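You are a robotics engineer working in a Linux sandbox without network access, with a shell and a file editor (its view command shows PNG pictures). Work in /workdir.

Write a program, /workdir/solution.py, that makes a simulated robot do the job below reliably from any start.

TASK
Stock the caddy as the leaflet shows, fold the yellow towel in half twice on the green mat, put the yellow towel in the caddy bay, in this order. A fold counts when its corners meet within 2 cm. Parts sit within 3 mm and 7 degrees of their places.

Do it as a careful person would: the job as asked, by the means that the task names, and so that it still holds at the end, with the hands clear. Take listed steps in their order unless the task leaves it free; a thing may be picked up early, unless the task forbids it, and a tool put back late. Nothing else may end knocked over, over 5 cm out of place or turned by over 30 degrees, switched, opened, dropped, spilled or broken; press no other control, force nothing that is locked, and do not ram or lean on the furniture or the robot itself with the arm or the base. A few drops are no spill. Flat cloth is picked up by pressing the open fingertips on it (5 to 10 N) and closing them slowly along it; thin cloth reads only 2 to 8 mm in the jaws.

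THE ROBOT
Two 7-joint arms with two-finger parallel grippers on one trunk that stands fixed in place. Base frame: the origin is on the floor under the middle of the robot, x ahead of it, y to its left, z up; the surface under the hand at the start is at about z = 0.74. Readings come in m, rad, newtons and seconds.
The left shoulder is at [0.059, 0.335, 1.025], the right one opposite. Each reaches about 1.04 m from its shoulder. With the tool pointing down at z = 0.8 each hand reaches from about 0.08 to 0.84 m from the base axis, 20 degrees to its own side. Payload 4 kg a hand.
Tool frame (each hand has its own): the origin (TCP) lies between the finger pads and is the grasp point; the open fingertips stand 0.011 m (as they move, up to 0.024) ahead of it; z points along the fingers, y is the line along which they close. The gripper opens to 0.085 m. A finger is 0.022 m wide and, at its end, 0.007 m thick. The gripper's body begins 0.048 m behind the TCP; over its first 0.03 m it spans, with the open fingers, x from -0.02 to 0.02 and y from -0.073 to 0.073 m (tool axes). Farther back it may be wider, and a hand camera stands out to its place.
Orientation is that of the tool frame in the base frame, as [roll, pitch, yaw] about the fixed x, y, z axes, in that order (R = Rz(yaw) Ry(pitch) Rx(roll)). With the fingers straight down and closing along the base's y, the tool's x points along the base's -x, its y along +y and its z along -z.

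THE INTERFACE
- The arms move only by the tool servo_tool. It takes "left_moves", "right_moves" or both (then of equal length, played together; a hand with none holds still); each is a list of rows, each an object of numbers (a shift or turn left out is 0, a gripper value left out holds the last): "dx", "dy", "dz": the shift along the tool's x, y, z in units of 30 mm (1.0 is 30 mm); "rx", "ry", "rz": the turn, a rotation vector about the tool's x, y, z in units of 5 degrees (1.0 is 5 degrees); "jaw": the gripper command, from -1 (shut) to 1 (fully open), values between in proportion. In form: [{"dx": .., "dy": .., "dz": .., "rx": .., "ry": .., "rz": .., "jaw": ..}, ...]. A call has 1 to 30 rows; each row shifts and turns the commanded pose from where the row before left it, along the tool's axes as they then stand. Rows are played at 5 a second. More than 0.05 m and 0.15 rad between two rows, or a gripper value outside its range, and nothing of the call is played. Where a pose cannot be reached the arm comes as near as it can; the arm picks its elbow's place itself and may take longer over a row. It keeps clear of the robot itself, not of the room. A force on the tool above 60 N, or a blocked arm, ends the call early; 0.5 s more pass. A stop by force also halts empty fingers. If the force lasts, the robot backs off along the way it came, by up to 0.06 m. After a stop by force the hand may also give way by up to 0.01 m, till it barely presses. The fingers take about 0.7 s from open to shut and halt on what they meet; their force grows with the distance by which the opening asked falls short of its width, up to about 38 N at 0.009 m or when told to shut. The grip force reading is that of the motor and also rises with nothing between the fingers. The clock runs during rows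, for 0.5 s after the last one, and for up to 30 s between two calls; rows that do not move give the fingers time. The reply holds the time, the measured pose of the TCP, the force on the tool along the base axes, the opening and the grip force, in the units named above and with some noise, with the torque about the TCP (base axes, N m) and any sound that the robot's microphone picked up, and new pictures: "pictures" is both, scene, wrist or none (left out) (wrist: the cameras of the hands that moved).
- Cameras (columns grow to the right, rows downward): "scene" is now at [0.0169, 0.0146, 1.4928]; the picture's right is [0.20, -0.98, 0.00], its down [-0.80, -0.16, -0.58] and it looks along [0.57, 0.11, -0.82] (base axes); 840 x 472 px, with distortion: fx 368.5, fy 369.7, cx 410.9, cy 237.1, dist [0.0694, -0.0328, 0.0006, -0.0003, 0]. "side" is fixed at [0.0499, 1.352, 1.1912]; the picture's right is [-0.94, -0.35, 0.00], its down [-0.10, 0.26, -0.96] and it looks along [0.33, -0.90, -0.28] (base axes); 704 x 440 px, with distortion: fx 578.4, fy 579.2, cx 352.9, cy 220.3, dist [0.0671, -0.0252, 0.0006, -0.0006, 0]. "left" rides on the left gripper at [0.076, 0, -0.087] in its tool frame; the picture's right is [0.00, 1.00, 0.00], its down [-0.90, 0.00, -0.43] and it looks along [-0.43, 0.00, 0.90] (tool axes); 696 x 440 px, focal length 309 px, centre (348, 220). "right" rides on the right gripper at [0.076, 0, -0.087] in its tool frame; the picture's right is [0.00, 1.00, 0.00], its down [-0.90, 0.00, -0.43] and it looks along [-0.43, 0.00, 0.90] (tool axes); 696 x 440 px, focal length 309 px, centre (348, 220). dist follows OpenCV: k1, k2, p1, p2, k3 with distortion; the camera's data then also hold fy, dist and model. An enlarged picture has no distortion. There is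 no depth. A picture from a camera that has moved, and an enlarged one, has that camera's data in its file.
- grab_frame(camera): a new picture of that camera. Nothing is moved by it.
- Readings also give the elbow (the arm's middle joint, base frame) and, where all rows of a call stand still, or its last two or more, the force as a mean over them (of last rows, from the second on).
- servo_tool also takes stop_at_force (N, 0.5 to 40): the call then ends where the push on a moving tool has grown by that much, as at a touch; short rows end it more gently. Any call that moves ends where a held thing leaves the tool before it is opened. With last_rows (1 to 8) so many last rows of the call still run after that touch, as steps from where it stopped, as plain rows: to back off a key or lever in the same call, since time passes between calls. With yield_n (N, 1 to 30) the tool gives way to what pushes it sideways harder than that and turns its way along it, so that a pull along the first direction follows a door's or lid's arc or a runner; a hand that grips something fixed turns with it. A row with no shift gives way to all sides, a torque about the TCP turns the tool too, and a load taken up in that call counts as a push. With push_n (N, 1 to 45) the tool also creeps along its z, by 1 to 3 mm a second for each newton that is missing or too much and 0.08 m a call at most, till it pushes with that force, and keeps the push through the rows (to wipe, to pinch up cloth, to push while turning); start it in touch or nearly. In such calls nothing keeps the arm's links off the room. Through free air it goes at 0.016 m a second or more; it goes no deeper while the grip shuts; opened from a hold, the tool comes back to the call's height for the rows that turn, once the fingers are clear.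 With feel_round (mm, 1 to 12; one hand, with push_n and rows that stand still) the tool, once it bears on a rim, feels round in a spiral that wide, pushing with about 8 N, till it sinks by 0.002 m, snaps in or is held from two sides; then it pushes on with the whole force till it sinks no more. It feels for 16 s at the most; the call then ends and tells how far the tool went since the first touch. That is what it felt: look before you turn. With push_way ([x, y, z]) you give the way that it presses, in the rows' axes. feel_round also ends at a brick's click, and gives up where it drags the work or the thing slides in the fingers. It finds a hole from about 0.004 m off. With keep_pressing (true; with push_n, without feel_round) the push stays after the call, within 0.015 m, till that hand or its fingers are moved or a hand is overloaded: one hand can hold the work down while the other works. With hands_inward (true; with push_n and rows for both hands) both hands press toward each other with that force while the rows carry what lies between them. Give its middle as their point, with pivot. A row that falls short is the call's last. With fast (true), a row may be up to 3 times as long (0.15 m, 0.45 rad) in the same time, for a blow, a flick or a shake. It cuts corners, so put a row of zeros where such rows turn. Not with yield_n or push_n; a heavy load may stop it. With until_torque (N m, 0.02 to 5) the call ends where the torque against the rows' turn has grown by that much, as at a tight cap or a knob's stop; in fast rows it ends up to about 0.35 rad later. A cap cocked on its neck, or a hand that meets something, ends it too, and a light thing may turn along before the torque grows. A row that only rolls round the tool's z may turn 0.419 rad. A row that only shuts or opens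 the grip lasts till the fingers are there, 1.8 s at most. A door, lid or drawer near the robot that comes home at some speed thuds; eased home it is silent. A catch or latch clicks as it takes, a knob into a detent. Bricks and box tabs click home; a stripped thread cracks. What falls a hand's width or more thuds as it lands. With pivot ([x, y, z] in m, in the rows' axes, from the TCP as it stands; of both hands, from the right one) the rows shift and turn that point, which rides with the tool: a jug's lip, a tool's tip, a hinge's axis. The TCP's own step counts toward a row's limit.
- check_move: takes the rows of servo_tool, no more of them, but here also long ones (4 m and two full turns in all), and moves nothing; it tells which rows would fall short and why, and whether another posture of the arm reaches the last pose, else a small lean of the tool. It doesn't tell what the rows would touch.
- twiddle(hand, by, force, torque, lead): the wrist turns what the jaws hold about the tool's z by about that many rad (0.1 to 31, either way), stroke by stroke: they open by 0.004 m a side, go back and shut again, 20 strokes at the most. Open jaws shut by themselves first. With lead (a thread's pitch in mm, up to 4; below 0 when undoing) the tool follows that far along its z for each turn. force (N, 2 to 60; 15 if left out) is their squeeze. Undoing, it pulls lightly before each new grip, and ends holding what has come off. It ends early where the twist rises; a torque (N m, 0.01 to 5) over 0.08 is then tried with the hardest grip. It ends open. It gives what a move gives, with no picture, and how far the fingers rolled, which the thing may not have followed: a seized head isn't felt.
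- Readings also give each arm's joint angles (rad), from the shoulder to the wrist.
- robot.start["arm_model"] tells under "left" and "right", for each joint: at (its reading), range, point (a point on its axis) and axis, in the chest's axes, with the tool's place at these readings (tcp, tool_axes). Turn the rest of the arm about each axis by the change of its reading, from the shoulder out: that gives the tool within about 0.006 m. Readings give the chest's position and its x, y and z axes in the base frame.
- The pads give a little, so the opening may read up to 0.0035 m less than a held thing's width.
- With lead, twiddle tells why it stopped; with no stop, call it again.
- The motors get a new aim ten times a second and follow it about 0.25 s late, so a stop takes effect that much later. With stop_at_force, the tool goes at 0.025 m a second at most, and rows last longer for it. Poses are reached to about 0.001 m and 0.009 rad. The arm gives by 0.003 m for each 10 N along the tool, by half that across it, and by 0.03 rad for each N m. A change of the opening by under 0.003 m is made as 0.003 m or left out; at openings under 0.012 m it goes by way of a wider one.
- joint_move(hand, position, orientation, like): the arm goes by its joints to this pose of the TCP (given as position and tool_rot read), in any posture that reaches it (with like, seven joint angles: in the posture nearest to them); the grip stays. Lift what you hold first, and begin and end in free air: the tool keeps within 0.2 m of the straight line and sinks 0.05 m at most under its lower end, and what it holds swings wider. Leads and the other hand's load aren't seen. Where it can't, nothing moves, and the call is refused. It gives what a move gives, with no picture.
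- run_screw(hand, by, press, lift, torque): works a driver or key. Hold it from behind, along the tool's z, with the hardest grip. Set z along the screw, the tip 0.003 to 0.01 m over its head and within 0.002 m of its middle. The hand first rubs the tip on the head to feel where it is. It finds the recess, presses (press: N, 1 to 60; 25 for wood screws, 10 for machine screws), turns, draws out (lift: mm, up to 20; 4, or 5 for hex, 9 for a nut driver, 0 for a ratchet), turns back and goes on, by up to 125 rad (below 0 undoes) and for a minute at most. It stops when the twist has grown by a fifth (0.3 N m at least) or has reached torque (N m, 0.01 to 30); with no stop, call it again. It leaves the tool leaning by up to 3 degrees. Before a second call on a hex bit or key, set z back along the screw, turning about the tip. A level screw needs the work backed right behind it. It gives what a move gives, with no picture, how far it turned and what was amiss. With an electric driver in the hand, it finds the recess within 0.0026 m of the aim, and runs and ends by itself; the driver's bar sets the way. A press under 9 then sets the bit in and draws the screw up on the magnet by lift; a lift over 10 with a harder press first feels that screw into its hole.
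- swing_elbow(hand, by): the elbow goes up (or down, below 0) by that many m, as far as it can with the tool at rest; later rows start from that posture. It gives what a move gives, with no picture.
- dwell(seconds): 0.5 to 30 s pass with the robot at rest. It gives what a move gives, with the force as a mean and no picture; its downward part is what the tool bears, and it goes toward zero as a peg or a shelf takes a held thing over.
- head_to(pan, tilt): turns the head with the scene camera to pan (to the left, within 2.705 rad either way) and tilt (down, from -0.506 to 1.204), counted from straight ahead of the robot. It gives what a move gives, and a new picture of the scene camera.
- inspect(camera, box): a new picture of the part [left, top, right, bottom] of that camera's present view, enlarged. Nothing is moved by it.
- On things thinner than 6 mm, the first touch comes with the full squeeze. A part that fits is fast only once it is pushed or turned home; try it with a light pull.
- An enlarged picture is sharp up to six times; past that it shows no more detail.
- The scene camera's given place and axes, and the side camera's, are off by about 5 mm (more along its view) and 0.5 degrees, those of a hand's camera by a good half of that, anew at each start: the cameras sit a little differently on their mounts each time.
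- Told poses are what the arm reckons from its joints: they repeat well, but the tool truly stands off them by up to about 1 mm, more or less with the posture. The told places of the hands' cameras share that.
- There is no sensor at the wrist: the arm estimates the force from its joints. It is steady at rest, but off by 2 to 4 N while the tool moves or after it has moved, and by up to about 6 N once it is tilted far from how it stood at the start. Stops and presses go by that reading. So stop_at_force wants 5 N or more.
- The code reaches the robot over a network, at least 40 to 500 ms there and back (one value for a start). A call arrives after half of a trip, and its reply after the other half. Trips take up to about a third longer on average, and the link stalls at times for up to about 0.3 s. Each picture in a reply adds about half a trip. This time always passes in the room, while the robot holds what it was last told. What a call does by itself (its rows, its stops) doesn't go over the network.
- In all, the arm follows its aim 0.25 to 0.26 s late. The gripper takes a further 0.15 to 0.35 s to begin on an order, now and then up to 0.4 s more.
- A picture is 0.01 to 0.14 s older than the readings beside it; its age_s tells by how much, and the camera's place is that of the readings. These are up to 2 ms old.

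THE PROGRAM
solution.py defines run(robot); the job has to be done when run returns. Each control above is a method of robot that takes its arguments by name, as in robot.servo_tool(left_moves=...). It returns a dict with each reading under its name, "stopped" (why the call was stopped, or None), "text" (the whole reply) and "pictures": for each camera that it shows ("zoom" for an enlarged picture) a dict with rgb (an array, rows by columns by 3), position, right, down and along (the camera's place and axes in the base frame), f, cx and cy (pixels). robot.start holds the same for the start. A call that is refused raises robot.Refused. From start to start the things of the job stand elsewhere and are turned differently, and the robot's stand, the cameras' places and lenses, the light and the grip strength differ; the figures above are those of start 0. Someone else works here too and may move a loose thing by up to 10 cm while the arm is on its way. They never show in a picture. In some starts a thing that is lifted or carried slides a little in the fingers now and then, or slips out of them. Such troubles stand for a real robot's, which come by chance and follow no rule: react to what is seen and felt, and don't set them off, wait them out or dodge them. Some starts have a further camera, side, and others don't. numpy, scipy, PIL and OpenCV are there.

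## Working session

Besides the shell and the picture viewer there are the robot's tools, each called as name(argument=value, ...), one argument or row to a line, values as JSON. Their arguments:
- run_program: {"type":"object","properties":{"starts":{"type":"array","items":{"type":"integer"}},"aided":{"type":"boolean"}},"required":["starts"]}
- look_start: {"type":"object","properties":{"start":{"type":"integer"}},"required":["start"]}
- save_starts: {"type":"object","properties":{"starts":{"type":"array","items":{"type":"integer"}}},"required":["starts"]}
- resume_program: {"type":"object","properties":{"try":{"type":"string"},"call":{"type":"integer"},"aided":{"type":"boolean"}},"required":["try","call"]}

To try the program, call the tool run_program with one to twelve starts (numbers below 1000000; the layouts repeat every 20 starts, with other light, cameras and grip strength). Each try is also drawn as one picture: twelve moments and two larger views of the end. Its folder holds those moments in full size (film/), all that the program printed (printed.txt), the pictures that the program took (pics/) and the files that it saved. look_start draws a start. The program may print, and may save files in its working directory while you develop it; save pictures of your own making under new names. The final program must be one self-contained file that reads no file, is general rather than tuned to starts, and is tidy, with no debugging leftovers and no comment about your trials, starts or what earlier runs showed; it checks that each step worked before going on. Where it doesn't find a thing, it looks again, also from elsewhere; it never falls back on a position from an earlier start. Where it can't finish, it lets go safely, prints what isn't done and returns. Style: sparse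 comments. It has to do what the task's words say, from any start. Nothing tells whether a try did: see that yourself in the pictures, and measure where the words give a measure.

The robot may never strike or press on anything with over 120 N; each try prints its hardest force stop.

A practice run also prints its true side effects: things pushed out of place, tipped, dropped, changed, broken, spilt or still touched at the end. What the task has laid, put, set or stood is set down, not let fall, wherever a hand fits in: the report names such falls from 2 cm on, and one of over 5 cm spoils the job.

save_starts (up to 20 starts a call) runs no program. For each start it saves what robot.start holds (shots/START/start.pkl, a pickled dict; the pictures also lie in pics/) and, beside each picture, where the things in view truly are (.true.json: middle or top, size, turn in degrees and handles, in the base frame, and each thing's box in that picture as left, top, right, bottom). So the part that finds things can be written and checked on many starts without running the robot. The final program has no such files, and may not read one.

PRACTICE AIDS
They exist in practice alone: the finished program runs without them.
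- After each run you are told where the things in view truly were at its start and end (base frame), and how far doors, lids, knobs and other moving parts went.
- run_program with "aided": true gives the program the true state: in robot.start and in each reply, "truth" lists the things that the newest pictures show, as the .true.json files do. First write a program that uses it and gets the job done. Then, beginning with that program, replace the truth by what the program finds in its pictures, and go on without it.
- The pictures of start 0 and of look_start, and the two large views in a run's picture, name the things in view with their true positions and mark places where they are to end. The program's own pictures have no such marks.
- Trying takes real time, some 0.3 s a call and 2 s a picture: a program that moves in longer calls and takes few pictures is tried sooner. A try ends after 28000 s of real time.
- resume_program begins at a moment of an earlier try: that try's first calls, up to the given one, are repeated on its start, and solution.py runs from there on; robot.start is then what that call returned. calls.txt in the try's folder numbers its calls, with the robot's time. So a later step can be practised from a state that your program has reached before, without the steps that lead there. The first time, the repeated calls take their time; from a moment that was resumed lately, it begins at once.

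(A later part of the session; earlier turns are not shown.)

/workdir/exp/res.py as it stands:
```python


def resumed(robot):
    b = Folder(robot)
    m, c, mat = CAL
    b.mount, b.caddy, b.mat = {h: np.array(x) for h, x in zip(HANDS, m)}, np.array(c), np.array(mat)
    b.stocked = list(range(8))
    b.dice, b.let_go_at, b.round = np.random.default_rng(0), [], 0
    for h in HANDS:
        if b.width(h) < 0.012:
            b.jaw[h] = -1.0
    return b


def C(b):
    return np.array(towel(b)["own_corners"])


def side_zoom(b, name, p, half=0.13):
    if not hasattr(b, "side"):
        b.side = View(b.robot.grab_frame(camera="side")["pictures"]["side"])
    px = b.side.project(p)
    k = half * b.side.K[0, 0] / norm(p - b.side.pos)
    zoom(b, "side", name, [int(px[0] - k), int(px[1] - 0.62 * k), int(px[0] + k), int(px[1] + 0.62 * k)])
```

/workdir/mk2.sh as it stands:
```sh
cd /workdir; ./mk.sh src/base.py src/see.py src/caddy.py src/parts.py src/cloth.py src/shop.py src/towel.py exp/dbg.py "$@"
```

```bash
cd /workdir && cat src/base.py exp/a9.py; cat mk.sh
```

```text
import contextlib
import copy
import functools
import itertools

import cv2
import numpy as np
from scipy import ndimage
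from scipy.optimize import least_squares
from scipy.spatial.transform import Rotation as Rot

HANDS = ("left", "right")
DOWN = np.diag([-1.0, 1.0, -1.0])
MAX_OPEN = 0.085
UP = np.array([0.0, 0.0, 1.0])
SHOULDER = {"left": np.array([0.059, 0.335, 1.025]), "right": np.array([0.059, -0.335, 1.025])}
ROLL_SIGN = {"left": -1, "right": 1}
UPPER_ARM, FOREARM, WRIST_TO_TCP = 0.421, 0.314, 0.31


def unit(v):
    v = np.asarray(v, float)
    return v / (np.linalg.norm(v) + 1e-12)


def norm(v):
    return float(np.linalg.norm(v))


def wrap(a):
    return (a + np.pi) % (2 * np.pi) - np.pi


def heading(a):
    return np.array([np.cos(a), np.sin(a)])


def bearing(v):
    return float(np.arctan2(v[1], v[0]))


def at(xy, z):
    return np.array([xy[0], xy[1], z], float)


def turn(axis, angle):
    return Rot.from_rotvec(unit(axis) * angle).as_matrix()


def down(yaw, lean=(0.0, 0.0)):
    """Fingers down, leaning toward the level vector lean by its length; at yaw 0 the camera is on the robot's side."""
    return Rot.from_rotvec([lean[1], -lean[0], 0.0]).as_matrix() @ turn(UP, yaw) @ DOWN


def yaw_lean(R):
    lean = unit(R[:2, 2]) * np.arccos(np.clip(-R[2, 2], -1, 1))
    upright = Rot.from_rotvec([lean[1], -lean[0], 0.0]).as_matrix().T @ R
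    return float(np.arctan2(-upright[0, 1], upright[1, 1])), lean


def outward(hand, p):
    return bearing(np.asarray(p)[:2] - SHOULDER[hand][:2])


def elbow_and_wrist(hand, p, R):
    wrist = p - WRIST_TO_TCP * R[:, 2]
    v = wrist - SHOULDER[hand]
    d = norm(v)
    slope = np.arcsin(v[2] / d) + np.arccos(np.clip((d * d + UPPER_ARM ** 2 - FOREARM ** 2) / (2 * d * UPPER_ARM), -1, 1))
    return SHOULDER[hand] + UPPER_ARM * at(unit(v[:2]) * np.cos(slope), np.sin(slope)), wrist


def in_reach(hand, p, R, margin=0.03):
    elbow, wrist = elbow_and_wrist(hand, p, R)
    return 0.27 < norm(wrist - SHOULDER[hand]) < UPPER_ARM + FOREARM - margin and unit(wrist - elbow) @ R[:, 2] > np.cos(1.9)


def arm_balls(hand, p, R):
    elbow, wrist = elbow_and_wrist(hand, p, R)
    return np.c_[np.r_[np.linspace(SHOULDER[hand], elbow, 6), np.linspace(elbow, wrist, 5)], np.linspace(0.1, 0.06, 11)]


def reaching(hand, p, yaw, lean=(0.0, 0.0)):
    """This orientation, leaning outward or inward by as much as it takes to reach p."""
    for extra in sorted(np.arange(-1.2, 1.2, 0.04), key=abs):
        R = down(yaw, np.asarray(lean) + extra * heading(outward(hand, p)))
        if in_reach(hand, np.asarray(p, float), R):
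            return R
    return down(yaw, lean)


def tip(w):
    """How far the fingertips stand ahead of the TCP at this opening."""
    return 0.011 + 0.055 * (np.sqrt(1 - ((w / 2 - 0.005) / 0.057) ** 2) - 0.753)


def hand_balls(p, R, w):
    """Fingers, gripper, cameras and wrist as rows of centre and radius; the fingers come first."""
    balls = [(0, s * (w / 2 + 0.004), z, 0.012) for z in (0.005, -0.012) for s in (-1, 1)]
    for s in (-1, 1):
        balls += [(0, s * (w / 2 + 0.008), -0.03, 0.017), (0, s * (w / 4 + 0.034), -0.06, 0.02), (0.055, s * 0.028, -0.152, 0.025)]
    balls += [(0, 0, -0.09, 0.04), (0, 0, -0.13, 0.042), (0, 0, -0.18, 0.042), (0, 0, -0.24, 0.055), (0, 0, -0.31, 0.07)]
    balls = np.array(balls + [(0.076, 0, -0.1, 0.02)])
    return np.c_[p + balls[:, :3] @ R.T, balls[:, 3]]


def gap_to_posts(balls, posts):
    """The least distance to upright cylinders given as rows of x, y, radius, top."""
    if not len(posts):
        return 1.0
    posts = np.asarray(posts, float)
    aside = np.linalg.norm(balls[:, None, :2] - posts[:, :2], axis=-1) - posts[:, 2]
    above = balls[:, None, 2] - posts[:, 3]
    return float((np.hypot(np.maximum(aside, 0), np.maximum(above, 0)) - balls[:, None, 3]).min())


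def gap_between(a, b):
    return float((np.linalg.norm(a[:, None, :3] - b[:, :3], axis=-1) - a[:, None, 3] - b[:, 3]).min())


def roll(hand, p, yaw):
    """The last joint's turn from its natural place; its stops lie near half a turn either way."""
    return wrap(yaw - outward(hand, p) - np.pi)


def unwound(hand, p, R):
    """A pose as position, yaw and lean, with the yaw counted so that the last joint never has to pass its stop."""
    yaw, lean = yaw_lean(R)
    return np.r_[p, outward(hand, p) + (yaw - outward(hand, p)) % (2 * np.pi), lean]


def eye_pose(hand, target, yaw, distance, ahead=0.03):
    """A pose within reach from which the hand's camera has the target in view."""
    for lean in sorted(np.arange(-0.8, 1.2, 0.04), key=abs):
        R = down(yaw, lean * heading(outward(hand, target)))
        p = target - R @ [ahead, 0, distance]
        if in_reach(hand, p, R):
            break
    return p, R


class View:
    """A picture with its camera."""

    def __init__(self, pic):
        self.rgb = np.ascontiguousarray(pic["rgb"])
        self.pos = np.array(pic["position"], float)
        u, _, vt = np.linalg.svd(np.array([pic["right"], pic["down"], pic["along"]], float).T)
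        self.R = u @ vt
        self.K = np.array([[pic["f"], 0, pic["cx"]], [0, pic.get("fy", pic["f"]), pic["cy"]], [0, 0, 1]], float)
        self.dist = np.array(pic.get("dist", np.zeros(5)), float)

    def corrected(self, error):
        view = copy.copy(self)
        view.pos, view.R = self.pos + self.R @ error[:3], self.R @ Rot.from_rotvec(error[3:]).as_matrix()
        return view

    def project(self, points):
        c = (np.asarray(points, float) - self.pos) @ self.R
        z = np.maximum(c[..., 2], 1e-3)
        x, y = c[..., 0] / z, c[..., 1] / z
        if self.dist.any():
            k1, k2, p1, p2, k3 = self.dist
            r2 = x * x + y * y
            q = np.minimum(r2, 2.5)
            s = 1 + q * (k1 + q * (k2 + q * k3))
            x, y = x * s + 2 * p1 * x * y + p2 * (r2 + 2 * x * x), y * s + p1 * (r2 + 2 * y * y) + 2 * p2 * x * y
        return np.stack([self.K[0, 0] * x + self.K[0, 2], self.K[1, 1] * y + self.K[1, 2]], -1)

    def rays(self, pixels):
        px = np.asarray(pixels, float)
        n = cv2.undistortPoints(px.reshape(-1, 1, 2), self.K, self.dist).reshape(-1, 2)
        d = np.c_[n, np.ones(len(n))] @ self.R.T
        return (d / np.linalg.norm(d, axis=1, keepdims=True)).reshape(px.shape[:-1] + (3,))

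    def on_level(self, pixels, z):
        d = self.rays(pixels)
        return self.pos + d * ((z - self.pos[2]) / d[..., 2:3])

    def sample(self, points, image=None):
        px = self.project(points).astype(np.float32)
        return cv2.remap(self.rgb if image is None else image, px[..., 0], px[..., 1], cv2.INTER_LINEAR)


class Body:
    """The robot with its last readings."""

    def __init__(self, robot):
        self.robot = robot
        self.state = {}
        self.note(robot.start)
        self.jaw = {h: 2 * min(self.width(h), MAX_OPEN) / MAX_OPEN - 1 for h in HANDS}

    def note(self, reply):
        self.state.update(reply)
        return reply

    def pos(self, hand):
        return np.array(self.state[hand + "_position"], float)

    def rot(self, hand):
        return Rot.from_euler("xyz", self.state[hand + "_tool_rot"]).as_matrix()

    def width(self, hand):
        return self.state[hand + "_gripper_width"]

    def force(self, hand):
        return np.array(self.state[hand + "_force"], float)

    def joints(self, hand):
        return np.array(self.state[hand + "_joint angles"], float)

    def leaning(self, hand, p):
        """The pose at p with the hand turned as it is, as far as that is in reach."""
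        return p, reaching(hand, p, *yaw_lean(self.rot(hand)))

    def rows(self, paths, speed=0.2, spin=0.7):
        """Rows through each hand's waypoints (position, orientation, opening); None keeps a value."""
        now = {}
        for h in paths:
            yaw, lean = yaw_lean(self.rot(h))
            by_joint = np.pi + ROLL_SIGN[h] * self.joints(h)[6] + outward(h, self.pos(h))
            now[h] = np.r_[self.pos(h), by_joint + wrap(yaw - by_joint), lean, self.jaw[h]]
        out = {h: [] for h in paths}
        for points in zip(*paths.values()):
            goal, n = {}, 1.0
            for h, point in zip(paths, points):
                p, R, w = (tuple(point) + (None, None))[:3]
                g = goal[h] = now[h].copy()
                if p is not None:
                    g[:3] = p
                if R is not None:
                    g[:6] = unwound(h, g[:3], R)
                if w is not None:
                    g[6] = np.clip(2 * w / MAX_OPEN - 1, -1, 1)
                d = g - now[h]
                n = max(n, 5 * norm(d[:3]) / speed, 5 * (abs(d[3]) + norm(d[4:6])) / spin)
            for h in paths:
                line = np.linspace(now[h], goal[h], int(np.ceil(n - 1e-6)) + 1)
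                for a, b in zip(line, line[1:]):
                    Ra, Rb = down(a[3], a[4:6]), down(b[3], b[4:6])
                    step = np.r_[Ra.T @ (b - a)[:3] / 0.03, Rot.from_matrix(Ra.T @ Rb).as_rotvec(degrees=True) / 5, b[6]]
                    out[h].append(dict(zip(("dx", "dy", "dz", "rx", "ry", "rz", "jaw"), map(float, step))))
            now = goal
        return out

    def play(self, rows, pictures=None, **options):
        n = len(next(iter(rows.values())))
        for i in range(0, n, 30):
            call = {h + "_moves": r[i:i + 30] for h, r in rows.items()}
            if pictures and i + 30 >= n:
                call["pictures"] = pictures
            reply = self.note(self.robot.servo_tool(**call, **options))
            for h, r in rows.items():
                self.jaw[h] = r[i:i + 30][-1]["jaw"]
            if reply["stopped"]:
                break
        return reply

    def go(self, paths, speed=0.2, spin=0.7, **options):
        return self.play(self.rows(paths, speed, spin), **options)

    def move(self, hand, p=None, R=None, w=None, **options):
        return self.go({hand: [(p, R, w)]}, **options)


LIMIT = 800
_in_bay, _posts, _stock, _put, _run = Folder.lies_in_bay, Bench.posts, Stocker.stock, Stocker.put, run


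def lies_in_bay(self, cloth):
    ok = _in_bay(self, cloth)
    log("VERDICT", ok, self.state["clock"])
    return ok and self.state["clock"] > 660


def posts(self):
    keep, self.stocked = self.stocked, list(range(8))
    out = _posts(self)
    self.stocked = keep
    return out


def put(self, i, R):
    if i in DROPS:
        DROPS.remove(i)
        p, S = self.pos("right"), self.rot("right")
        self.move("right", p + 0.005 * UP, turn(S[:, 1], 0.6 * (-1) ** i) @ S, speed=0.05)
        self.move("right", w=0.07)
        self.move("right", p + 0.09 * UP, S)
        self.move("right", w=0.0)
        log("DROPPED", i)
        return False
    return _put(self, i, R)


def run(robot):
    global DROPS
    k = which(robot)
    if k in (10, 11):
        DROPS = [0, 2, 5] if k == 10 else [1, 2, 4]
        Job.put = put
        Job.fold = lambda self: None
    else:
        V.update([dict(right="pinch", inset=0.007), dict(right="hem"), dict(right="pinch", inset=0.016)][k % 3])
        Job.stock = Job.check_stock = lambda self: None
        Job.posts, Job.lies_in_bay = posts, lies_in_bay
    log("V", k, V)
    _run(robot)
#!/bin/bash
cat "$@" > /workdir/solution.py
python3 -m py_compile /workdir/solution.py
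```

```bash
cd /workdir && cat exp/dbg.py; cat exp/res2.py; cat mk3.sh; nproc; free -g
```

```text
def log(*a):
    import re
    with open("log.txt", "a") as f:
        print(re.sub(r"np.float64\(([^)]*)\)", r"\1", " ".join(map(str, a))).split("; the commanded")[0], file=f)


def thing(b, name):
    for t in b.state.get("truth", []):
        if t["name"] == name:
            return t


def towel(b):
    return thing(b, "yellow towel")


def mm(v):
    return np.round(np.asarray(v, float) * 1000).astype(int).tolist()


def show(b, tag="", hands=HANDS):
    s = b.state
    log(tag, "t", s["clock"], (s.get("stopped") or "")[:70])
    for h in hands:
        y, l = yaw_lean(b.rot(h))
        log("   ", h, mm(s[h + "_position"]), "yaw %.0f lean %.0f" % (np.degrees(y), np.degrees(norm(l))), "F", s[h + "_force"], "w", s[h + "_gripper_width"], "g", s[h + "_grasp_force"])
    t = towel(b)
    if t:
        log("    towel", mm(t["own_corners"]), t["lies_open"], t["top_z"])


def snap(b, name, reply, cam):
    cv2.imwrite(name + ".jpg", reply["pictures"][cam]["rgb"][:, :, ::-1])


STARTS = {0: [0.508, 0.193, 1.005], 1: [0.45, 0.095, 1.029], 2: [0.453, 0.084, 1.061], 3: [0.452, 0.084, 1.046], 4: [0.527, 0.132, 0.983], 5: [0.376, 0.025, 1.019], 6: [0.446, 0.108, 1.071], 7: [0.416, 0.197, 1.076], 8: [0.447, 0.108, 1.051], 9: [0.376, 0.011, 0.992], 10: [0.437, 0.143, 1.067], 11: [0.449, 0.097, 1.047], 12: [0.454, 0.074, 1.091], 13: [0.52, 0.159, 1.017], 14: [0.455, 0.068, 1.055], 15: [0.451, 0.093, 1.083], 16: [0.514, 0.176, 1.03], 17: [0.505, 0.2, 1.036], 18: [0.375, 0.033, 1.035], 19: [0.449, 0.097, 1.035]}


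def which(robot):
    return min(STARTS, key=lambda k: norm(np.subtract(STARTS[k], robot.start["left_position"])))


def drawing(name, v, c, marks=()):
    im = v.sample(c.plan.points)[:, :, ::-1].copy()
    for p in marks:
        cv2.circle(im, tuple(map(int, c.plan.cell(p))), 5, (255, 0, 0), 2)
    im = im[::-1, ::-1].copy()
    n = c.plan.n - 1
    for i, q in c.tips():
        p = (n - c.plan.cell(c.rim[i])).astype(int)
        cv2.circle(im, tuple(map(int, p)), 3, (0, 0, 255), 1)
        cv2.putText(im, '%d' % (q * 100), (int(p[0]) + 4, int(p[1])), 0, 0.45, (255, 255, 255), 1)
    im = im[50:-50, 50:-50].copy()
    cv2.putText(im, '%.2f' % (c.area / .09), (320, 16), 0, 0.6, (255, 255, 255), 2)
    cv2.imwrite(name + ".jpg", im)


_note = Body.note


def note(self, reply):
    for line in reply.get("text", "").split("\n"):
        if not line.startswith(("clock", "left_", "right_", "chest", "head", "left joints", "right joints", "taken")) and "times; it has" not in line and "stops so far" not in line and line:
            log("      >", reply.get("clock"), line[:260])
    return _note(self, reply)


Body.note = note


def report(b):
    ts = b.state.get("truth", [])
    c = thing(b, "tractor caddy")
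    if c:
        pose = np.r_[c["centre"][:2], np.radians(c["yaw"] + 90)]
        for t in ts:
            if "foot_top_z" in t and t is not c:
                d = local(pose, np.array(t["centre"][:2])) - HOLES[:, :2]
                i = np.argmin(np.linalg.norm(d, axis=1))
                log("TRUE", t["name"][:12], i, mm(d[i]), t["foot_top_z"][0], t["tilt"], t["yaw"] if "spark" in t["name"] else "")


ROUNDS = 40


def nearest_corner(b, p):
    t = towel(b)
    if not t:
        return None
    d = np.array(t["own_corners"])[:, :len(p)] - p
    i = int(np.argmin(np.linalg.norm(d, axis=1)))
    return i, mm(d[i])


def hanging(b):
    b.note(b.robot.grab_frame(camera="scene"))
    t = towel(b)
    if t:
        log("   hanging", mm(np.array(t["own_corners"]) - [0, 0, MAT]))


def aims(b, grips):
    t = towel(b)
    if t:
        c = np.array(t["own_corners"])[:, :2]
        log("   aims", {h: [(mm((p - g.xy - g.w / 2 * g.closing) @ g.closing), mm((p - g.xy) @ left_of(g.closing))) for p in c] for h, g in grips.items()}, [(round(g.yaw, 2), g.side) for g in grips.values()])


def gaps(b, tag, way, side, fresh=False):
    if fresh:
        b.note(b.robot.grab_frame(camera="scene"))
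    t = towel(b)
    if not t:
        return log("   gaps", tag, "no truth")
    c = np.array(t["own_corners"])
    d = np.linalg.norm(c[:, None] - c, axis=-1)
    q = np.c_[c[:, :2] @ way, c[:, :2] @ side, c[:, 2] - MAT]
    if d.max() < 0.1:
        o = getattr(b, "order", None) or np.argsort(q[:, 2])
        log("   gaps", tag, "max", mm(d.max()), "xy", mm(np.linalg.norm(q[:, None, :2] - q[:, :2], axis=-1).max()), [mm(q[i] - q[o[1]] * [1, 1, 0]) for i in o])
    else:
        pairs = min((((0, 1), (2, 3)), ((0, 3), (1, 2))), key=lambda p: d[p[0]] + d[p[1]])
        pairs = [sorted(p, key=lambda i: q[i, 2]) for p in sorted(pairs, key=lambda p: -q[p[0], 1])]
        log("   gaps", tag, [((int(i), int(j)), mm(q[j] - q[i])) for i, j in pairs])


def zoom(b, h, name, box=(98, 60, 598, 380)):
    r = b.note(b.robot.inspect(camera=h, box=list(box)))
    cv2.imwrite(name + ".jpg", r["pictures"]["zoom"]["rgb"][:, :, ::-1])


def corner_zoom(b, cloth, name=None, way=(1, 1)):
    import pickle
    px = b.view.project(at(cloth.farthest(unit(way)) - 0.025 * np.array(way), MAT + 0.005))
    x, y = int(np.clip(px[0], 60, 630)), int(np.clip(px[1], 40, 400))
    r = b.note(b.robot.inspect(camera="left", box=[x - 58, y - 37, x + 58, y + 37]))
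    v = View(r["pictures"]["zoom"]).corrected(b.mount["left"])
    name = name or "cz%02d" % b.round
    pickle.dump((r["pictures"]["zoom"], b.mount["left"], towel(b) and towel(b)["own_corners"]), open(name + ".pkl", "wb"))
    cv2.imwrite(name + ".jpg", v.rgb[:, :, ::-1])


def true_gap(b, folds):
    c = np.array(towel(b)["own_corners"])[:, :2]
    d = np.linalg.norm(c[:, None] - c, axis=-1)
    return d.max() if folds == 2 else min(max(d[0, 1], d[2, 3]), max(d[0, 3], d[1, 2]))


def state(b, tag, cloth=None):
    """Per true corner: where it is, how far it is drawn in from the outline's ideal corner, and its height."""
    cloth = cloth or b.survey_towel(b.mat)
    t = towel(b)
    quad, (short, stray) = cloth.quad(), cloth.flaws()
    out = []
    for k in np.argsort([wrap(bearing(q - cloth.centre)) for q in quad]):
        q = quad[k]
        name = "nf"[int(q[0] > cloth.centre[0])] + "rl"[int(q[1] > cloth.centre[1])]
        if t:
            c = np.array(t["own_corners"])
            i = np.argmin(np.linalg.norm(c[:, :2] - q, axis=1))
            out.append("%s%d r%d z%d s%d" % (name, i, mm(norm(c[i, :2] - q)), mm(c[i, 2] - MAT), mm(min(short[k], 1))))
    log("  *", tag, "%.2f" % (cloth.area / AREA), mm(cloth.box()), "stray", mm(stray), " | ".join(out))
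    return cloth


def corner_pics(b, tag, cloth):
    ims = []
    for q in sorted(cloth.quad(), key=lambda q: wrap(bearing(q - cloth.centre))):
        px = b.view.project(at(q + 0.02 * unit(cloth.centre - q), MAT))
        x, y = int(np.clip(px[0], 60, 630)), int(np.clip(px[1], 40, 400))
        ims.append(cv2.resize(b.robot.inspect(camera="left", box=[x - 58, y - 37, x + 58, y + 37])["pictures"]["zoom"]["rgb"][:, :, ::-1], (420, 268), interpolation=cv2.INTER_AREA))
    cv2.imwrite(tag + ".jpg", np.hstack(ims))


LIMIT = 520


def progress(b, cloth):
    short, stray = cloth.flaws()
    t = towel(b) or {"lies_open": None, "own_corners": [0]}
    log("===", b.round, b.state["clock"], "folds", b.folds, "area %.2f" % (cloth.area / AREA), "box", mm(cloth.box()), "short", mm(np.minimum(short, 1)), "stray", mm(stray), t["lies_open"], mm(t["own_corners"]))
    drawing("it%02d" % b.round, b.view, cloth)
    if cloth.area > 0.9 * AREA:
        state(b, "", cloth)
    if b.folds:
        gaps(b, "now", Y, X)
    return b.round and b.state["clock"] > LIMIT + 80 * b.folds


def layer_picture(b, view, whole, top):
    a = view.sample(whole.plan.points)[:, :, ::-1].copy()
    for c, colour in ((whole, (0, 0, 255)), (top, (255, 0, 0))):
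        if c and c.found:
            for p in c.rim:
                cv2.circle(a, tuple(map(int, whole.plan.cell(p))), 1, colour, -1)
    b.shots = getattr(b, "shots", 0) + 1
    cv2.imwrite("ly%02d_%02d.jpg" % (b.round, b.shots), a[::-1, ::-1])


V = dict(bare=0.0095, bite=0.006, inset=0.011, graze=0.11, sink=0.025, over=0.001, push=6, bias=0.0015)


def layer_order(b, cloth):
    t = towel(b)
    if t:
        c = np.array(t["own_corners"])[:, :2]
        a_, b_, c_, d_ = facing(cloth.quad(), Y)
        b.order = [int(np.argmin(np.linalg.norm(c - q, axis=1))) for q in (d_, c_, b_, a_)]
        log("   order", b.order)


def halves(b, far, out):
    along, t = left_of(out), towel(b)
    p = b.fingertips("left")[:2]
    if t:
        log("   halves true", sorted(mm((np.array(t["own_corners"])[:, :2] - p) @ along)))
    cloth = b.close_look("left", far, 0.2)
    if cloth.found:
        rim = cloth.rim[(cloth.rim - far) @ out > -0.04]
        log("   halves left cam", mm(np.percentile((rim - p) @ along, (0, 100))) if len(rim) else None)


def fallen_truth(b):
    return [(t["name"][:8], mm(t["centre"]), t["tilt"], t["yaw"]) for t in b.state.get("truth", []) if "foot_top_z" in t and t.get("tilt", 0) > 10]


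def resumed(robot):
    b = Folder(robot)
    key = min(POINTS, key=lambda k: abs(POINTS[k][0] - robot.start["clock"]))
    m, c, mat = POINTS[key][1]
    b.key = key
    b.mount, b.caddy, b.mat = {h: np.array(x) for h, x in zip(HANDS, m)}, np.array(c), np.array(mat)
    log("cal", m, c, mat)
    log("from", key)
    b.stocked = list(range(8))
    b.dice, b.let_go_at, b.round, b.laid, b.ironed, b.flips = np.random.default_rng(0), [], 0, X, [], 0
    for h in HANDS:
        if b.width(h) < 0.012:
            b.jaw[h] = -1.0
    return b


def status(b, folds):
    cloth = b.survey_towel()
    short, stray = cloth.flaws()
    t = towel(b)
    log("===", b.round, b.state["clock"], "folds", folds, "area %.2f" % (cloth.area / AREA), "box", mm(cloth.box()), "short", mm(np.minimum(short, 1)), "stray", mm(stray), t["lies_open"], mm(t["own_corners"]))
    drawing("it%02d" % b.round, b.view, cloth)
    b.round += 1
    return cloth


def bay_picture(b):
    bay = at(placed(b.caddy, BAY), FLOOR)
    b.park("right")
    b.fly("left", *eye_pose("left", bay, outward("left", bay) + np.pi, 0.2, 0.0), MAX_OPEN)
    cv2.imwrite("it99.jpg", b.look("left").sample(Plan(bay, 0.19, 0.001, 0.75).points)[::-1, ::-1, ::-1])
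    gaps(b, "end", X, Y)
#!/bin/sh
# mk3.sh RUN exp.py
L=$(grep "^cal" runs/$1/log.txt | head -1 | sed -e 's/^cal //' -e 's/\] \[/], [/g')
{ echo; echo; echo "CAL = ($L)"; cat exp/res.py "$2"; } > tmp/_x.py && ./mk2.sh tmp/_x.py
2
               total        used        free      shared  buff/cache   available
Mem:               3           0           3           0           0           3
Swap:              0           0           0
```

```bash
cd /workdir && grep -n "gaps\|square\|scatter\|VERDICT\|===" runs/099_start100/log.txt | cut -c1-210 | tail -32; ls runs/099_start100 | tr '\n' ' '
```

```text
104:=== 19 677.7 folds 0 area 0.93 box [298, 332] short [3, 10, 11, 8] stray 32 0.88 [[556, 133, 743], [823, 195, 746], [804, 478, 744], [516, 457, 743]]
110:=== 20 714.0 folds 0 area 1.03 box [301, 330] short [4, 11, 2, 12] stray 8 0.99 [[775, 167, 758], [500, 163, 744], [488, 489, 743], [767, 481, 754]]
114:=== 21 729.3 folds 0 area 1.03 box [300, 331] short [4, 11, 2, 7] stray 8 0.98 [[775, 167, 758], [500, 163, 744], [488, 489, 743], [771, 486, 756]]
122:   gaps fold1 [((2, 3), [-6, -6, 14]), ((1, 0), [-4, -6, 9])]
123:=== 22 761.8 folds 1 area 0.52 box [155, 338] short [7, 5, 1, 13] stray 20 0.5 [[663, 200, 765], [664, 207, 756], [527, 501, 744], [524, 493, 758]]
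124:   gaps now [((1, 0), [-7, -1, 9]), ((2, 3), [-8, -3, 14])]
125:   scatter 4 top [-2, -3] tips 2 tip [-16, 0]
126:   scatter 5 top [-1, -4] tips 2 tip [-6, -3]
130:   gaps drawn [((2, 3), [-6, -6, 14]), ((1, 0), [-5, -3, 9])]
131:=== 23 783.3 folds 1 area 0.51 box [153, 332] short [6, 3, 2, 8] stray 13 0.5 [[659, 205, 765], [663, 210, 756], [528, 500, 744], [525, 492, 758]]
132:   gaps now [((1, 0), [-5, -4, 9]), ((2, 3), [-8, -3, 14])]
133:   scatter 13 top [-7, 0] tips 9 tip [-11, -1]
134:   scatter 4 top [1, -4] tips 2 tip [-7, -2]
138:   gaps drawn [((2, 3), [-6, -6, 13]), ((1, 0), [-5, 8, 8])]
143:   gaps both [((2, 3), [-1, -15, 15]), ((1, 0), [-5, 9, 10])]
147:   gaps hanging max 67 xy 66 [[-3, -15, 37], [0, 0, 34], [16, 46, 31], [13, 49, 45]]
148:   gaps laid max 48 xy 48 [[-1, -11, 1], [0, 0, 1], [12, 35, 1], [0, 31, 14]]
149:   gaps fold2 max 48 xy 48 [[-2, -11, 1], [0, 0, 1], [11, 35, 1], [-1, 30, 15]]
150:=== 24 837.5 folds 2 area 0.28 box [166, 181] short [10, 14, 6, 5] stray 12 0.27 [[585, 318, 743], [596, 320, 743], [631, 331, 743], [626, 319, 757]]
151:   gaps now max 48 xy 48 [[-2, -11, 1], [0, 0, 1], [11, 35, 1], [-1, 30, 15]]
152:   square [166, 181] flare 6 excess 4 near 9
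153:   scatter 9 top [-9, 1] tips 2 tip [-3, -4]
155:   gaps patted max 48 xy 48 [[-2, -11, 1], [0, 0, 1], [11, 35, 1], [-1, 30, 14]]
162:   gaps clamped max 47 xy 47 [[-1, -10, 1], [0, 0, 1], [13, 35, 1], [-2, 31, 15]]
163:   gaps over max 32 xy 32 [[1, -5, 1], [0, 0, 1], [15, 24, 1], [1, 20, 14]]
164:   gaps down max 30 xy 30 [[-1, 1, 3], [0, 0, 4], [16, 25, 3], [5, 23, 15]]
165:   gaps released max 31 xy 31 [[-1, 2, 3], [0, 0, 4], [16, 26, 3], [4, 24, 16]]
167:   gaps patted max 31 xy 31 [[-2, 2, 3], [0, 0, 4], [16, 26, 3], [3, 24, 15]]
168:   gaps in bay max 31 xy 31 [[-2, 2, 3], [0, 0, 4], [16, 26, 3], [3, 24, 15]]
169:   square [164, 178] flare -1 excess -6 near 6
170:   scatter 8 top [-6, -2] tips 2 tip [-2, 0]
171:VERDICT True 913.1
calls.txt film film.png it00.jpg it01.jpg it02.jpg it03.jpg it04.jpg it05.jpg it06.jpg it07.jpg it08.jpg it09.jpg it10.jpg it11.jpg it12.jpg it13.jpg it14.jpg it15.jpg it16.jpg it17.jpg it18.jpg it19.jpg it20.jpg it21.jpg it22.jpg it23.jpg it24.jpg it25b.jpg log.txt ly04_01.jpg ly04_02.jpg ly04_03.jpg ly11_04.jpg ly11_05.jpg ly11_06.jpg ly22_07.jpg ly22_08.jpg ly22_09.jpg ly22_10.jpg ly23_11.jpg ly23_12.jpg ly23_13.jpg ly23_14.jpg ly24_15.jpg ly25_16.jpg pics printed.txt solution.py zc24.jpg zh22_1.jpg zh22_2.jpg zh23_1.jpg zh23_2.jpg zh23_3.jpg zh23_c.jpg zh23_h.jpg 
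```

```bash
cd /workdir && cat src/shop.py
```

```text
class Unfinished(Exception):
    pass


class Bench(Body):
    """The robot at the table: where things stand, and moves that keep clear of them."""

    def __init__(self, robot):
        super().__init__(robot)
        self.mount = {h: np.zeros(6) for h in HANDS}
        self.caddy = None
        self.loose, self.stocked, self.rack, self.in_hand = [], [], [], None

    def look(self, hand):
        return View(self.note(self.robot.grab_frame(camera=hand))["pictures"][hand]).corrected(self.mount[hand])

    def hole(self, i):
        return placed(self.caddy, HOLES[i, :2])

    def posts(self):
        """What stands on the table, as upright cylinders; the strip behind the caddy is left to the leaflet."""
        parts = self.loose + [(LEAFLET[i], self.hole(i)) for i in self.stocked]
        walls = np.r_[np.linspace((-1, 1), (1, 1), 24), np.linspace((-1, -1), (1, -1), 24), np.linspace((-1, -1), (-1, 1), 18)] * (CADDY_HALF - 0.008)
        return np.array([(*xy, kind.radius, FLOOR + kind.height) for kind, xy in parts] + [(*xy, 0.008, 0.774) for xy in placed(self.caddy, walls)] +
                        [(*xy, 0.028, 0.772) for xy in self.rack] +
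                        [(*placed(self.caddy, (0.27 + 0.27 * (z - TABLE), y)), 0.02, z) for y in np.arange(-0.3, 0.2, 0.02) for z in (0.8, 0.9, 1.005)])

    def route(self, hand, p, R, w, load=None):
        """Waypoints up, across and down to a pose, as low as the things on the table allow; load is the radius and the drop of a held part."""
        posts, ends = self.posts(), ((self.pos(hand), self.rot(hand)), (p, R))
        for z in np.arange(min(q[2] for q, _ in ends), 1.2, 0.015):
            tops = [(q, S) if z <= q[2] else (at(q, z), reaching(hand, at(q, z), *yaw_lean(S))) for q, S in ends]
            line = np.linspace(*(unwound(hand, *top) for top in tops), 24)[1:-1]
            balls = np.concatenate([hand_balls(q[:3], down(q[3], q[4:]), max(w, self.width(hand))) for q in line])
            if gap_to_posts(balls, posts) > 0.015 and (not load or gap_to_posts(np.c_[line[:, :2], line[:, 2] - load[1], np.zeros(len(line))], posts + [0, 0, load[0] + 0.01, 0]) > 0.015):
                break
        return [tops[0], (*tops[1], None if load else w), (p, R)]

    def fly(self, hand, p, R, w, speed=0.24):
        self.go({hand: self.route(hand, p, R, w)}, speed)
        return norm(self.pos(hand) - p) < 0.004

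    def park(self, hand):
        p = at(self.caddy[:2] + (-0.05, 0.42), 1.05) if hand == "left" else np.array([0.42, self.caddy[1] - 0.25, 1.05])
        self.fly(hand, p, reaching(hand, p, outward(hand, p) + np.pi), MAX_OPEN)

    def scene_views(self):
        """Pictures of the table from the head, turned more and more ways."""
        yield View(self.note(self.robot.grab_frame(camera="scene"))["pictures"]["scene"])
        aside = {h: at((0.35, 1.5 * SHOULDER[h][1]), 1.12) for h in HANDS}
        self.go({h: [self.leaning(h, at(self.pos(h), 1.12)), (p, reaching(h, p, outward(h, p) + np.pi))] for h, p in aside.items()})
        for pan in (0.0, -0.5, 0.5):
            yield View(self.note(self.robot.head_to(pan=pan, tilt=0.95))["pictures"]["scene"])

    def find_caddy(self):
        for view in self.scene_views():
            self.caddy, match = caddy_guess(view)
            if match > 0.7:
                return
        raise Unfinished("the caddy was not found")

    def calibrate(self, hand):
        """Looks at the caddy's empty holes from several sides, which places both the caddy and the hand's camera."""
        self.park(HANDS[hand == "left"])
        for attempt in range(3):
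            block, views = at(placed(self.caddy, BLOCK_MIDDLE), BLOCK), []
            for yaw, distance in ((-1.5, 0.13), (0, 0.2), (1.5, 0.13), (-0.7, 0.16), (0.7, 0.16))[:3 + 2 * attempt]:
                self.fly(hand, *eye_pose(hand, block, outward(hand, block) + np.pi + yaw, distance), MAX_OPEN)
                views.append(self.look(hand))
            fit = mount_error(views, self.caddy)
            if fit:
                self.mount[hand], self.caddy = fit
                return
            self.park(hand)
            self.find_caddy()
        raise Unfinished("the caddy's holes were not found")

    def parts_view(self, hand="right"):
        return PartsView(self.look(hand), placed(self.caddy, (0.04, -0.23)), self.width(hand))

    def sight_caddy(self, hand):
        """Takes the caddy's pose anew from its empty holes and its parts; returns the numbers of the parts that stand in their holes."""
        self.park(HANDS[hand == "left"])
        for _ in range(3):
            block, views = at(placed(self.caddy, BLOCK_MIDDLE), 0.82), []
            for ahead in (0.09, 0.03):
                self.fly(hand, *eye_pose(hand, block, outward(hand, block) + np.pi, 0.2, ahead), MAX_OPEN)
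                views.append(self.parts_view(hand))
            empty = [i for i in range(len(HOLES)) if i not in self.stocked]
            found = find_holes(views[0].view, self.caddy, empty, 0.02, 0.08) if empty else {}
            matches = {i: pinpoint(views, SUNK[i], self.hole(i), 0.018) for i in self.stocked}
            found.update({i: xy for i, (xy, match) in matches.items() if match > 0.08})
            if len(found) >= 4:
                pose = fitted(self.caddy, found)
                agree = [i for i, xy in found.items() if norm(xy - placed(pose, HOLES[i, :2])) < 0.004]
                log("   caddy", mm(pose - self.caddy), {i: (mm(xy - placed(pose, HOLES[i, :2])), int(100 * m)) for i, (xy, m) in matches.items()})
                if len(agree) >= 4:
                    self.caddy = pose
                    return [i for i in agree if i in self.stocked]
            self.park(hand)
            self.find_caddy()
        raise Unfinished("the caddy was not found again")


def lying(toward):
    """The axes of a part that lies with its top toward this bearing."""
    return turn(UP, toward) @ turn((0, 1, 0), np.pi / 2)


class Stocker(Bench):
    """Moves the parts into the caddy with the right hand."""

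    def survey_parts(self, passes=1):
        """Looks along the right of the caddy at least so many times, and again while parts are missing."""
        wanted = [kind for i, kind in enumerate(LEAFLET) if i not in self.stocked]
        views = self.views = []
        for k, y in enumerate((-0.235, -0.17, -0.33), 1):
            for x in (0.16, 0.02, -0.13):
                self.fly("right", *eye_pose("right", at(placed(self.caddy, (x, y)), 0.8), np.pi / 2, 0.31, 0.0), MAX_OPEN)
                views.append(self.parts_view())
            self.loose = find_parts(views, wanted, placed(self.caddy, (0.03, -0.21)), 0.17 + 0.04 * k, self.caddy)
            if len(self.loose) == len(wanted) and k >= passes:
                break
        plugs = [xy for kind, xy in self.loose if kind is PLUG]
        if len(plugs) == 2:
            self.rack_turn = bearing(plugs[0] - plugs[1])

    def plan_grip(self, i, xy):
        """The hand's orientation at the part and at its hole, such that both are in reach and clear of the other things."""
        kind, posts = LEAFLET[i], self.posts()

        def ways(p, w, lean, yaws):
            for yaw in yaws:
                R = down(yaw, -lean * heading(yaw))
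                if abs(roll("right", p, yaw)) < 2.5 and in_reach("right", p, R, 0.02) and in_reach("right", p + 0.06 * UP, R, 0.01):
                    gap = min(gap_to_posts(hand_balls(p - s * R[:, 2], R, w), posts[(posts[:, 3] > 0.78)]) for s in (0, 0.03, 0.06))
                    yield 0.05 * abs(roll("right", p, yaw)) + 100 * max(0, 0.015 - gap), yaw, R

        # The leaflet shows the plugs' flats along the caddy's sides.
        twist = self.caddy[2] - self.rack_turn if kind is PLUG else 0.0
        yaws, options = np.radians(np.arange(0, 360, 10)), []
        for lean in (0, 0.1, -0.1, 0.2, -0.2, 0.3, -0.3, 0.4, -0.4, 0.5, 0.6):
            if options and min(o[0] for o in options) < abs(lean):
                break
            takes = ways(at(xy, kind.foot + kind.grip), kind.freed + 0.008, lean, yaws)
            puts = list(ways(at(self.hole(i), FLOOR + kind.grip), kind.freed, lean, yaws + twist))
            options += [(a[0] + b[0] + abs(lean) + 0.02 * abs(a[1] - b[1]), a[2], b[2]) for a in takes for b in puts
                        if kind is not PLUG or abs(wrap(6 * (b[1] - a[1] - twist))) < 0.1]
        if not options:
            raise Unfinished("the " + kind.name + " is out of reach")
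        return min(options, key=lambda o: o[0])[1:]

    def holds_part(self, kind):
        return abs(self.width("right") - kind.held) < 0.004

    def holds_anything(self):
        """Fingers that have lost their hold take a moment to shut."""
        self.go({"right": [(None,)] * 4})
        log("   settled", self.width("right"))
        return self.width("right") > 0.004

    def back_off(self, kind):
        p, R = self.pos("right"), self.rot("right")
        self.move("right", w=kind.freed)
        self.move("right", p - max(0.065, kind.height - kind.grip + 0.045) * R[:, 2], speed=0.1)

    def set_down(self, kind, xy):
        """Lowers whatever is still in the hand till it stands, and lets go."""
        if self.holds_anything():
            self.move("right", at(xy, kind.foot + kind.grip), speed=0.025, stop_at_force=6)
        self.back_off(kind)

    def take(self, kind, xy, R):
        """Where the part stood, if it is now in the hand."""
        self.fly("right", *eye_pose("right", at(xy, kind.foot + kind.height), yaw_lean(R)[0], 0.09, 0.07), 0.07)
        views = [self.parts_view()]
        xy, match = pinpoint(views, kind, xy)
        log("   top", kind.name, mm(xy), "%.2f" % match)
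        w = kind.freed + 0.008
        self.fly("right", at(xy, kind.foot + kind.grip) - 0.075 * R[:, 2], R, max(w, 0.05), speed=0.15)
        views.append(self.parts_view())
        xy, match = pinpoint(views, kind, xy)
        last = likeness(views[1:], kind, xy[None], 0.0015)[0]
        log("   near", (1000 * xy).round(1), "%.2f %.2f" % (match, last))
        if match < 0.07 or last < 0.03:
            return None
        p = at(xy, kind.foot + kind.grip)
        self.go({"right": [(p - 0.06 * R[:, 2], R, w), (None,), (p,)]}, speed=0.1)
        if norm(self.pos("right") - p) < 0.003:
            self.move("right", w=0.0)
        log("   shut", self.width("right"), self.force("right"), mm(self.pos("right") - p))
        if not self.holds_part(kind):
            return self.back_off(kind)
        self.move("right", p + 0.035 * UP, speed=0.05)
        log("   up", self.width("right"))
        return xy if self.holds_part(kind) else self.set_down(kind, xy)

    def bring(self, kind, xy, foot, R):
        self.go({"right": self.route("right", at(xy, foot + kind.grip), R, kind.held, (kind.radius, kind.grip + 0.008))}, speed=0.15)

    def sight_holes(self):
        """Updates the caddy's pose from the holes that the right hand's camera sees; False if they aren't there."""
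        empty = [i for i in range(len(HOLES)) if i not in self.stocked]
        found = find_holes(self.look("right"), self.caddy, empty, 0.008)
        log("   holes", {j: (1000 * (xy - self.hole(j))).round(1).tolist() for j, xy in found.items()})
        if found:
            self.caddy = fitted(self.caddy, found)
        return bool(found)

    def put(self, i, R):
        kind = LEAFLET[i]
        over = lambda foot: at(self.hole(i), foot + kind.grip)
        lack = lambda: self.pos("right")[2] - kind.grip - FLOOR
        self.bring(kind, self.hole(i), BLOCK + 0.022, R)
        for _ in range(3):
            if not self.holds_part(kind):
                break
            if not self.sight_holes():
                self.move("right", *self.leaning("right", over(BLOCK + 0.1)), speed=0.12)
                if not self.sight_holes():
                    break
            self.move("right", over(BLOCK + 0.018), R, speed=0.08)
            self.move("right", over(FLOOR - 0.002), speed=0.025, stop_at_force=7)
            log("   in", mm(self.pos("right") - over(FLOOR)), self.force("right"), self.width("right"))
            if lack() > 0.012 and self.holds_part(kind):
                self.play({"right": [{"jaw": -1}] * 3}, push_n=8, feel_round=5, push_way=(R.T @ -UP).tolist())
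                log("   felt", mm(self.pos("right") - over(FLOOR)))
            if lack() < 0.022:
                self.back_off(kind)
                return True
            self.move("right", self.pos("right") + 0.02 * UP, speed=0.05)
        return False

    def stands_in_hole(self, i):
        xy, match = pinpoint([self.parts_view()], SUNK[i], self.hole(i))
        log("   stands", (1000 * (xy - self.hole(i))).round(1), "%.2f" % match)
        return match > 0.06 and norm(xy - self.hole(i)) < 0.004 or i in self.sight_caddy("right")

    def move_part(self, i, xy):
        kind = LEAFLET[i]
        others = [(k, p) for k, p in self.loose if p is not xy]
        everything, self.loose = self.loose, others
        take, put = self.plan_grip(i, xy)
        log("==", i, kind.name, self.state["clock"], [np.degrees([yaw_lean(R)[0], norm(yaw_lean(R)[1])]).round().tolist() for R in (take, put)])
        self.loose = everything
        xy = self.take(kind, xy, take)
        if xy is None:
            return False
        self.loose, self.in_hand = others, (kind, xy, take)
        if not self.put(i, put):
            self.put_back()
            self.loose = everything
            self.sight_caddy("right")
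            return False
        self.in_hand = None
        self.stocked.append(i)
        if not self.stands_in_hole(i):
            self.stocked.pop()
        return i in self.stocked

    def put_back(self):
        (kind, xy, R), self.in_hand = self.in_hand, None
        log("   put back", self.width("right"), mm(self.pos("right") - at(xy, kind.foot + kind.grip)))
        if self.holds_anything():
            self.bring(kind, xy, kind.foot + 0.055, R)
        self.set_down(kind, xy)

    def plan_turn(self, kind, xy, toward, leans, frames):
        """Poses to grip a lying part, leaning toward its foot, and to put it into the bay with its own axes as one of these frames."""
        posts, middle, options = self.posts(), at(xy, TABLE + kind.radius), []

        def fits(p, R):
            balls = hand_balls(p, R, kind.freed + 0.012)
            return (abs(roll("right", p, yaw_lean(R)[0])) < 2.6 and in_reach("right", p, R, 0.02) and in_reach("right", p + 0.06 * UP, R, 0.01)
                    and gap_to_posts(balls, posts) > 0.002 and (balls[8:, 2] - balls[8:, 3]).min() > FLOOR + 0.006)

        for lean, yaw in itertools.product(leans, (toward, toward + np.pi)):
            p, R = at(xy + (kind.grip - kind.height / 2) * heading(toward), FLOOR + 0.025), down(yaw, -lean * heading(toward))
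            for frame in frames if fits(p, R) else ():
                swing = frame @ lying(toward).T
                q = at(placed(self.caddy, BAY), FLOOR + max(kind.radius, frame[2, 2] * kind.height / 2)) + swing @ (p - middle)
                if fits(q, swing @ R):
                    options.append((abs(lean - leans[0]) + 0.05 * abs(roll("right", q, yaw_lean(swing @ R)[0])), (p, R), (q, swing @ R)))
        return min(options, key=lambda o: o[0])[1:] if options else None

    def turn_fallen(self, kind, take, put):
        (p, R), (q, S), w = take, put, kind.freed + 0.012
        if not self.fly("right", p + 0.06 * UP, R, w):
            return
        self.move("right", p, speed=0.06)
        self.move("right", w=0.0)
        log("   fallen shut", self.width("right"), self.force("right"), mm(self.pos("right") - p))
        if self.holds_part(kind):
            self.go({"right": [(p + 0.06 * UP,)] + self.route("right", q + 0.03 * UP, S, w, (kind.grip, kind.grip + 0.008))}, speed=0.12)
            if self.holds_anything():
                self.move("right", q - 0.008 * UP, speed=0.025, stop_at_force=6)
                log("   fallen down", self.width("right"), self.force("right"), mm(self.pos("right") - q))
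        self.move("right", w=w)
        self.move("right", self.pos("right") - 0.07 * self.rot("right")[:, 2], speed=0.08)

    def stand_up(self, kind):
        """Stands a fallen part in the bay; one that lies awkwardly is first laid there a better way round."""
        bay, turns = placed(self.caddy, BAY), np.arange(24) * np.pi / 12
        upright = [turn(UP, a) for a in turns]
        xy, toward, match = find_fallen(self.views, kind, placed(self.caddy, (0.03, -0.15)), 0.27, self.posts())
        log("fallen", kind.name, mm(xy), round(np.degrees(toward)), "%.2f" % match, fallen_truth(self))
        for _ in range(3):
            if match < 0.08:
                return
            self.fly("right", *eye_pose("right", at(xy, TABLE), outward("right", xy) + np.pi, 0.22, 0.02), MAX_OPEN)
            xy, toward, match = find_fallen([self.parts_view()], kind, xy, 0.06, self.posts())
            log("   close", mm(xy), round(np.degrees(toward)), "%.2f" % match, fallen_truth(self))
            zoom(self, "right", "fa_%s_%d" % (kind.name[:4], self.state["clock"]), (0, 0, 696, 440))
            last = self.plan_turn(kind, xy, toward, (0.8, 0.65, 0.95), upright)
            handy = [] if last else [lying(a) for a in turns if all(self.plan_turn(kind, bay, a + k, (0.8,), upright) for k in (-0.15, 0.15))]
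            plan = last or self.plan_turn(kind, xy, toward, (0, 0.15, -0.15, 0.3, -0.3, 0.45, -0.45), handy)
            log("   plan", bool(last), len(handy), plan and [(mm(p), round(yaw_lean(R)[0], 2), yaw_lean(R)[1].round(2)) for p, R in plan])
            if match < 0.08 or not plan:
                return
            self.turn_fallen(kind, *plan)
            if last:
                break
            xy = bay
        self.fly("right", *eye_pose("right", at(bay, 0.8), outward("right", bay) + np.pi, 0.2, 0.07), MAX_OPEN)
        xy, match = pinpoint([self.parts_view()], kind, bay, 0.03)
        log("   stood", mm(xy - bay), "%.2f" % match, fallen_truth(self))
        self.loose += [(kind, xy)] * (match > 0.07)

    def stock(self):
        self.rack_turn = np.pi / 2
        self.survey_parts()
        self.rack = [xy for kind, xy in self.loose if kind.foot == FLOOR]
        log("loose", [(k.name[:4], mm(xy)) for k, xy in self.loose])
        for i, kind in enumerate(LEAFLET):
            for attempt in range(6):
                if kind.foot == TABLE and attempt and all(k is not kind for k, _ in self.loose):
                    self.stand_up(kind)
                places = [xy for k, xy in self.loose if k is kind]
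                if places and self.move_part(i, places[0]):
                    break
                self.survey_parts(min(attempt + 1, 3))
            else:
                raise Unfinished("the " + kind.name + " could not be stocked")
```

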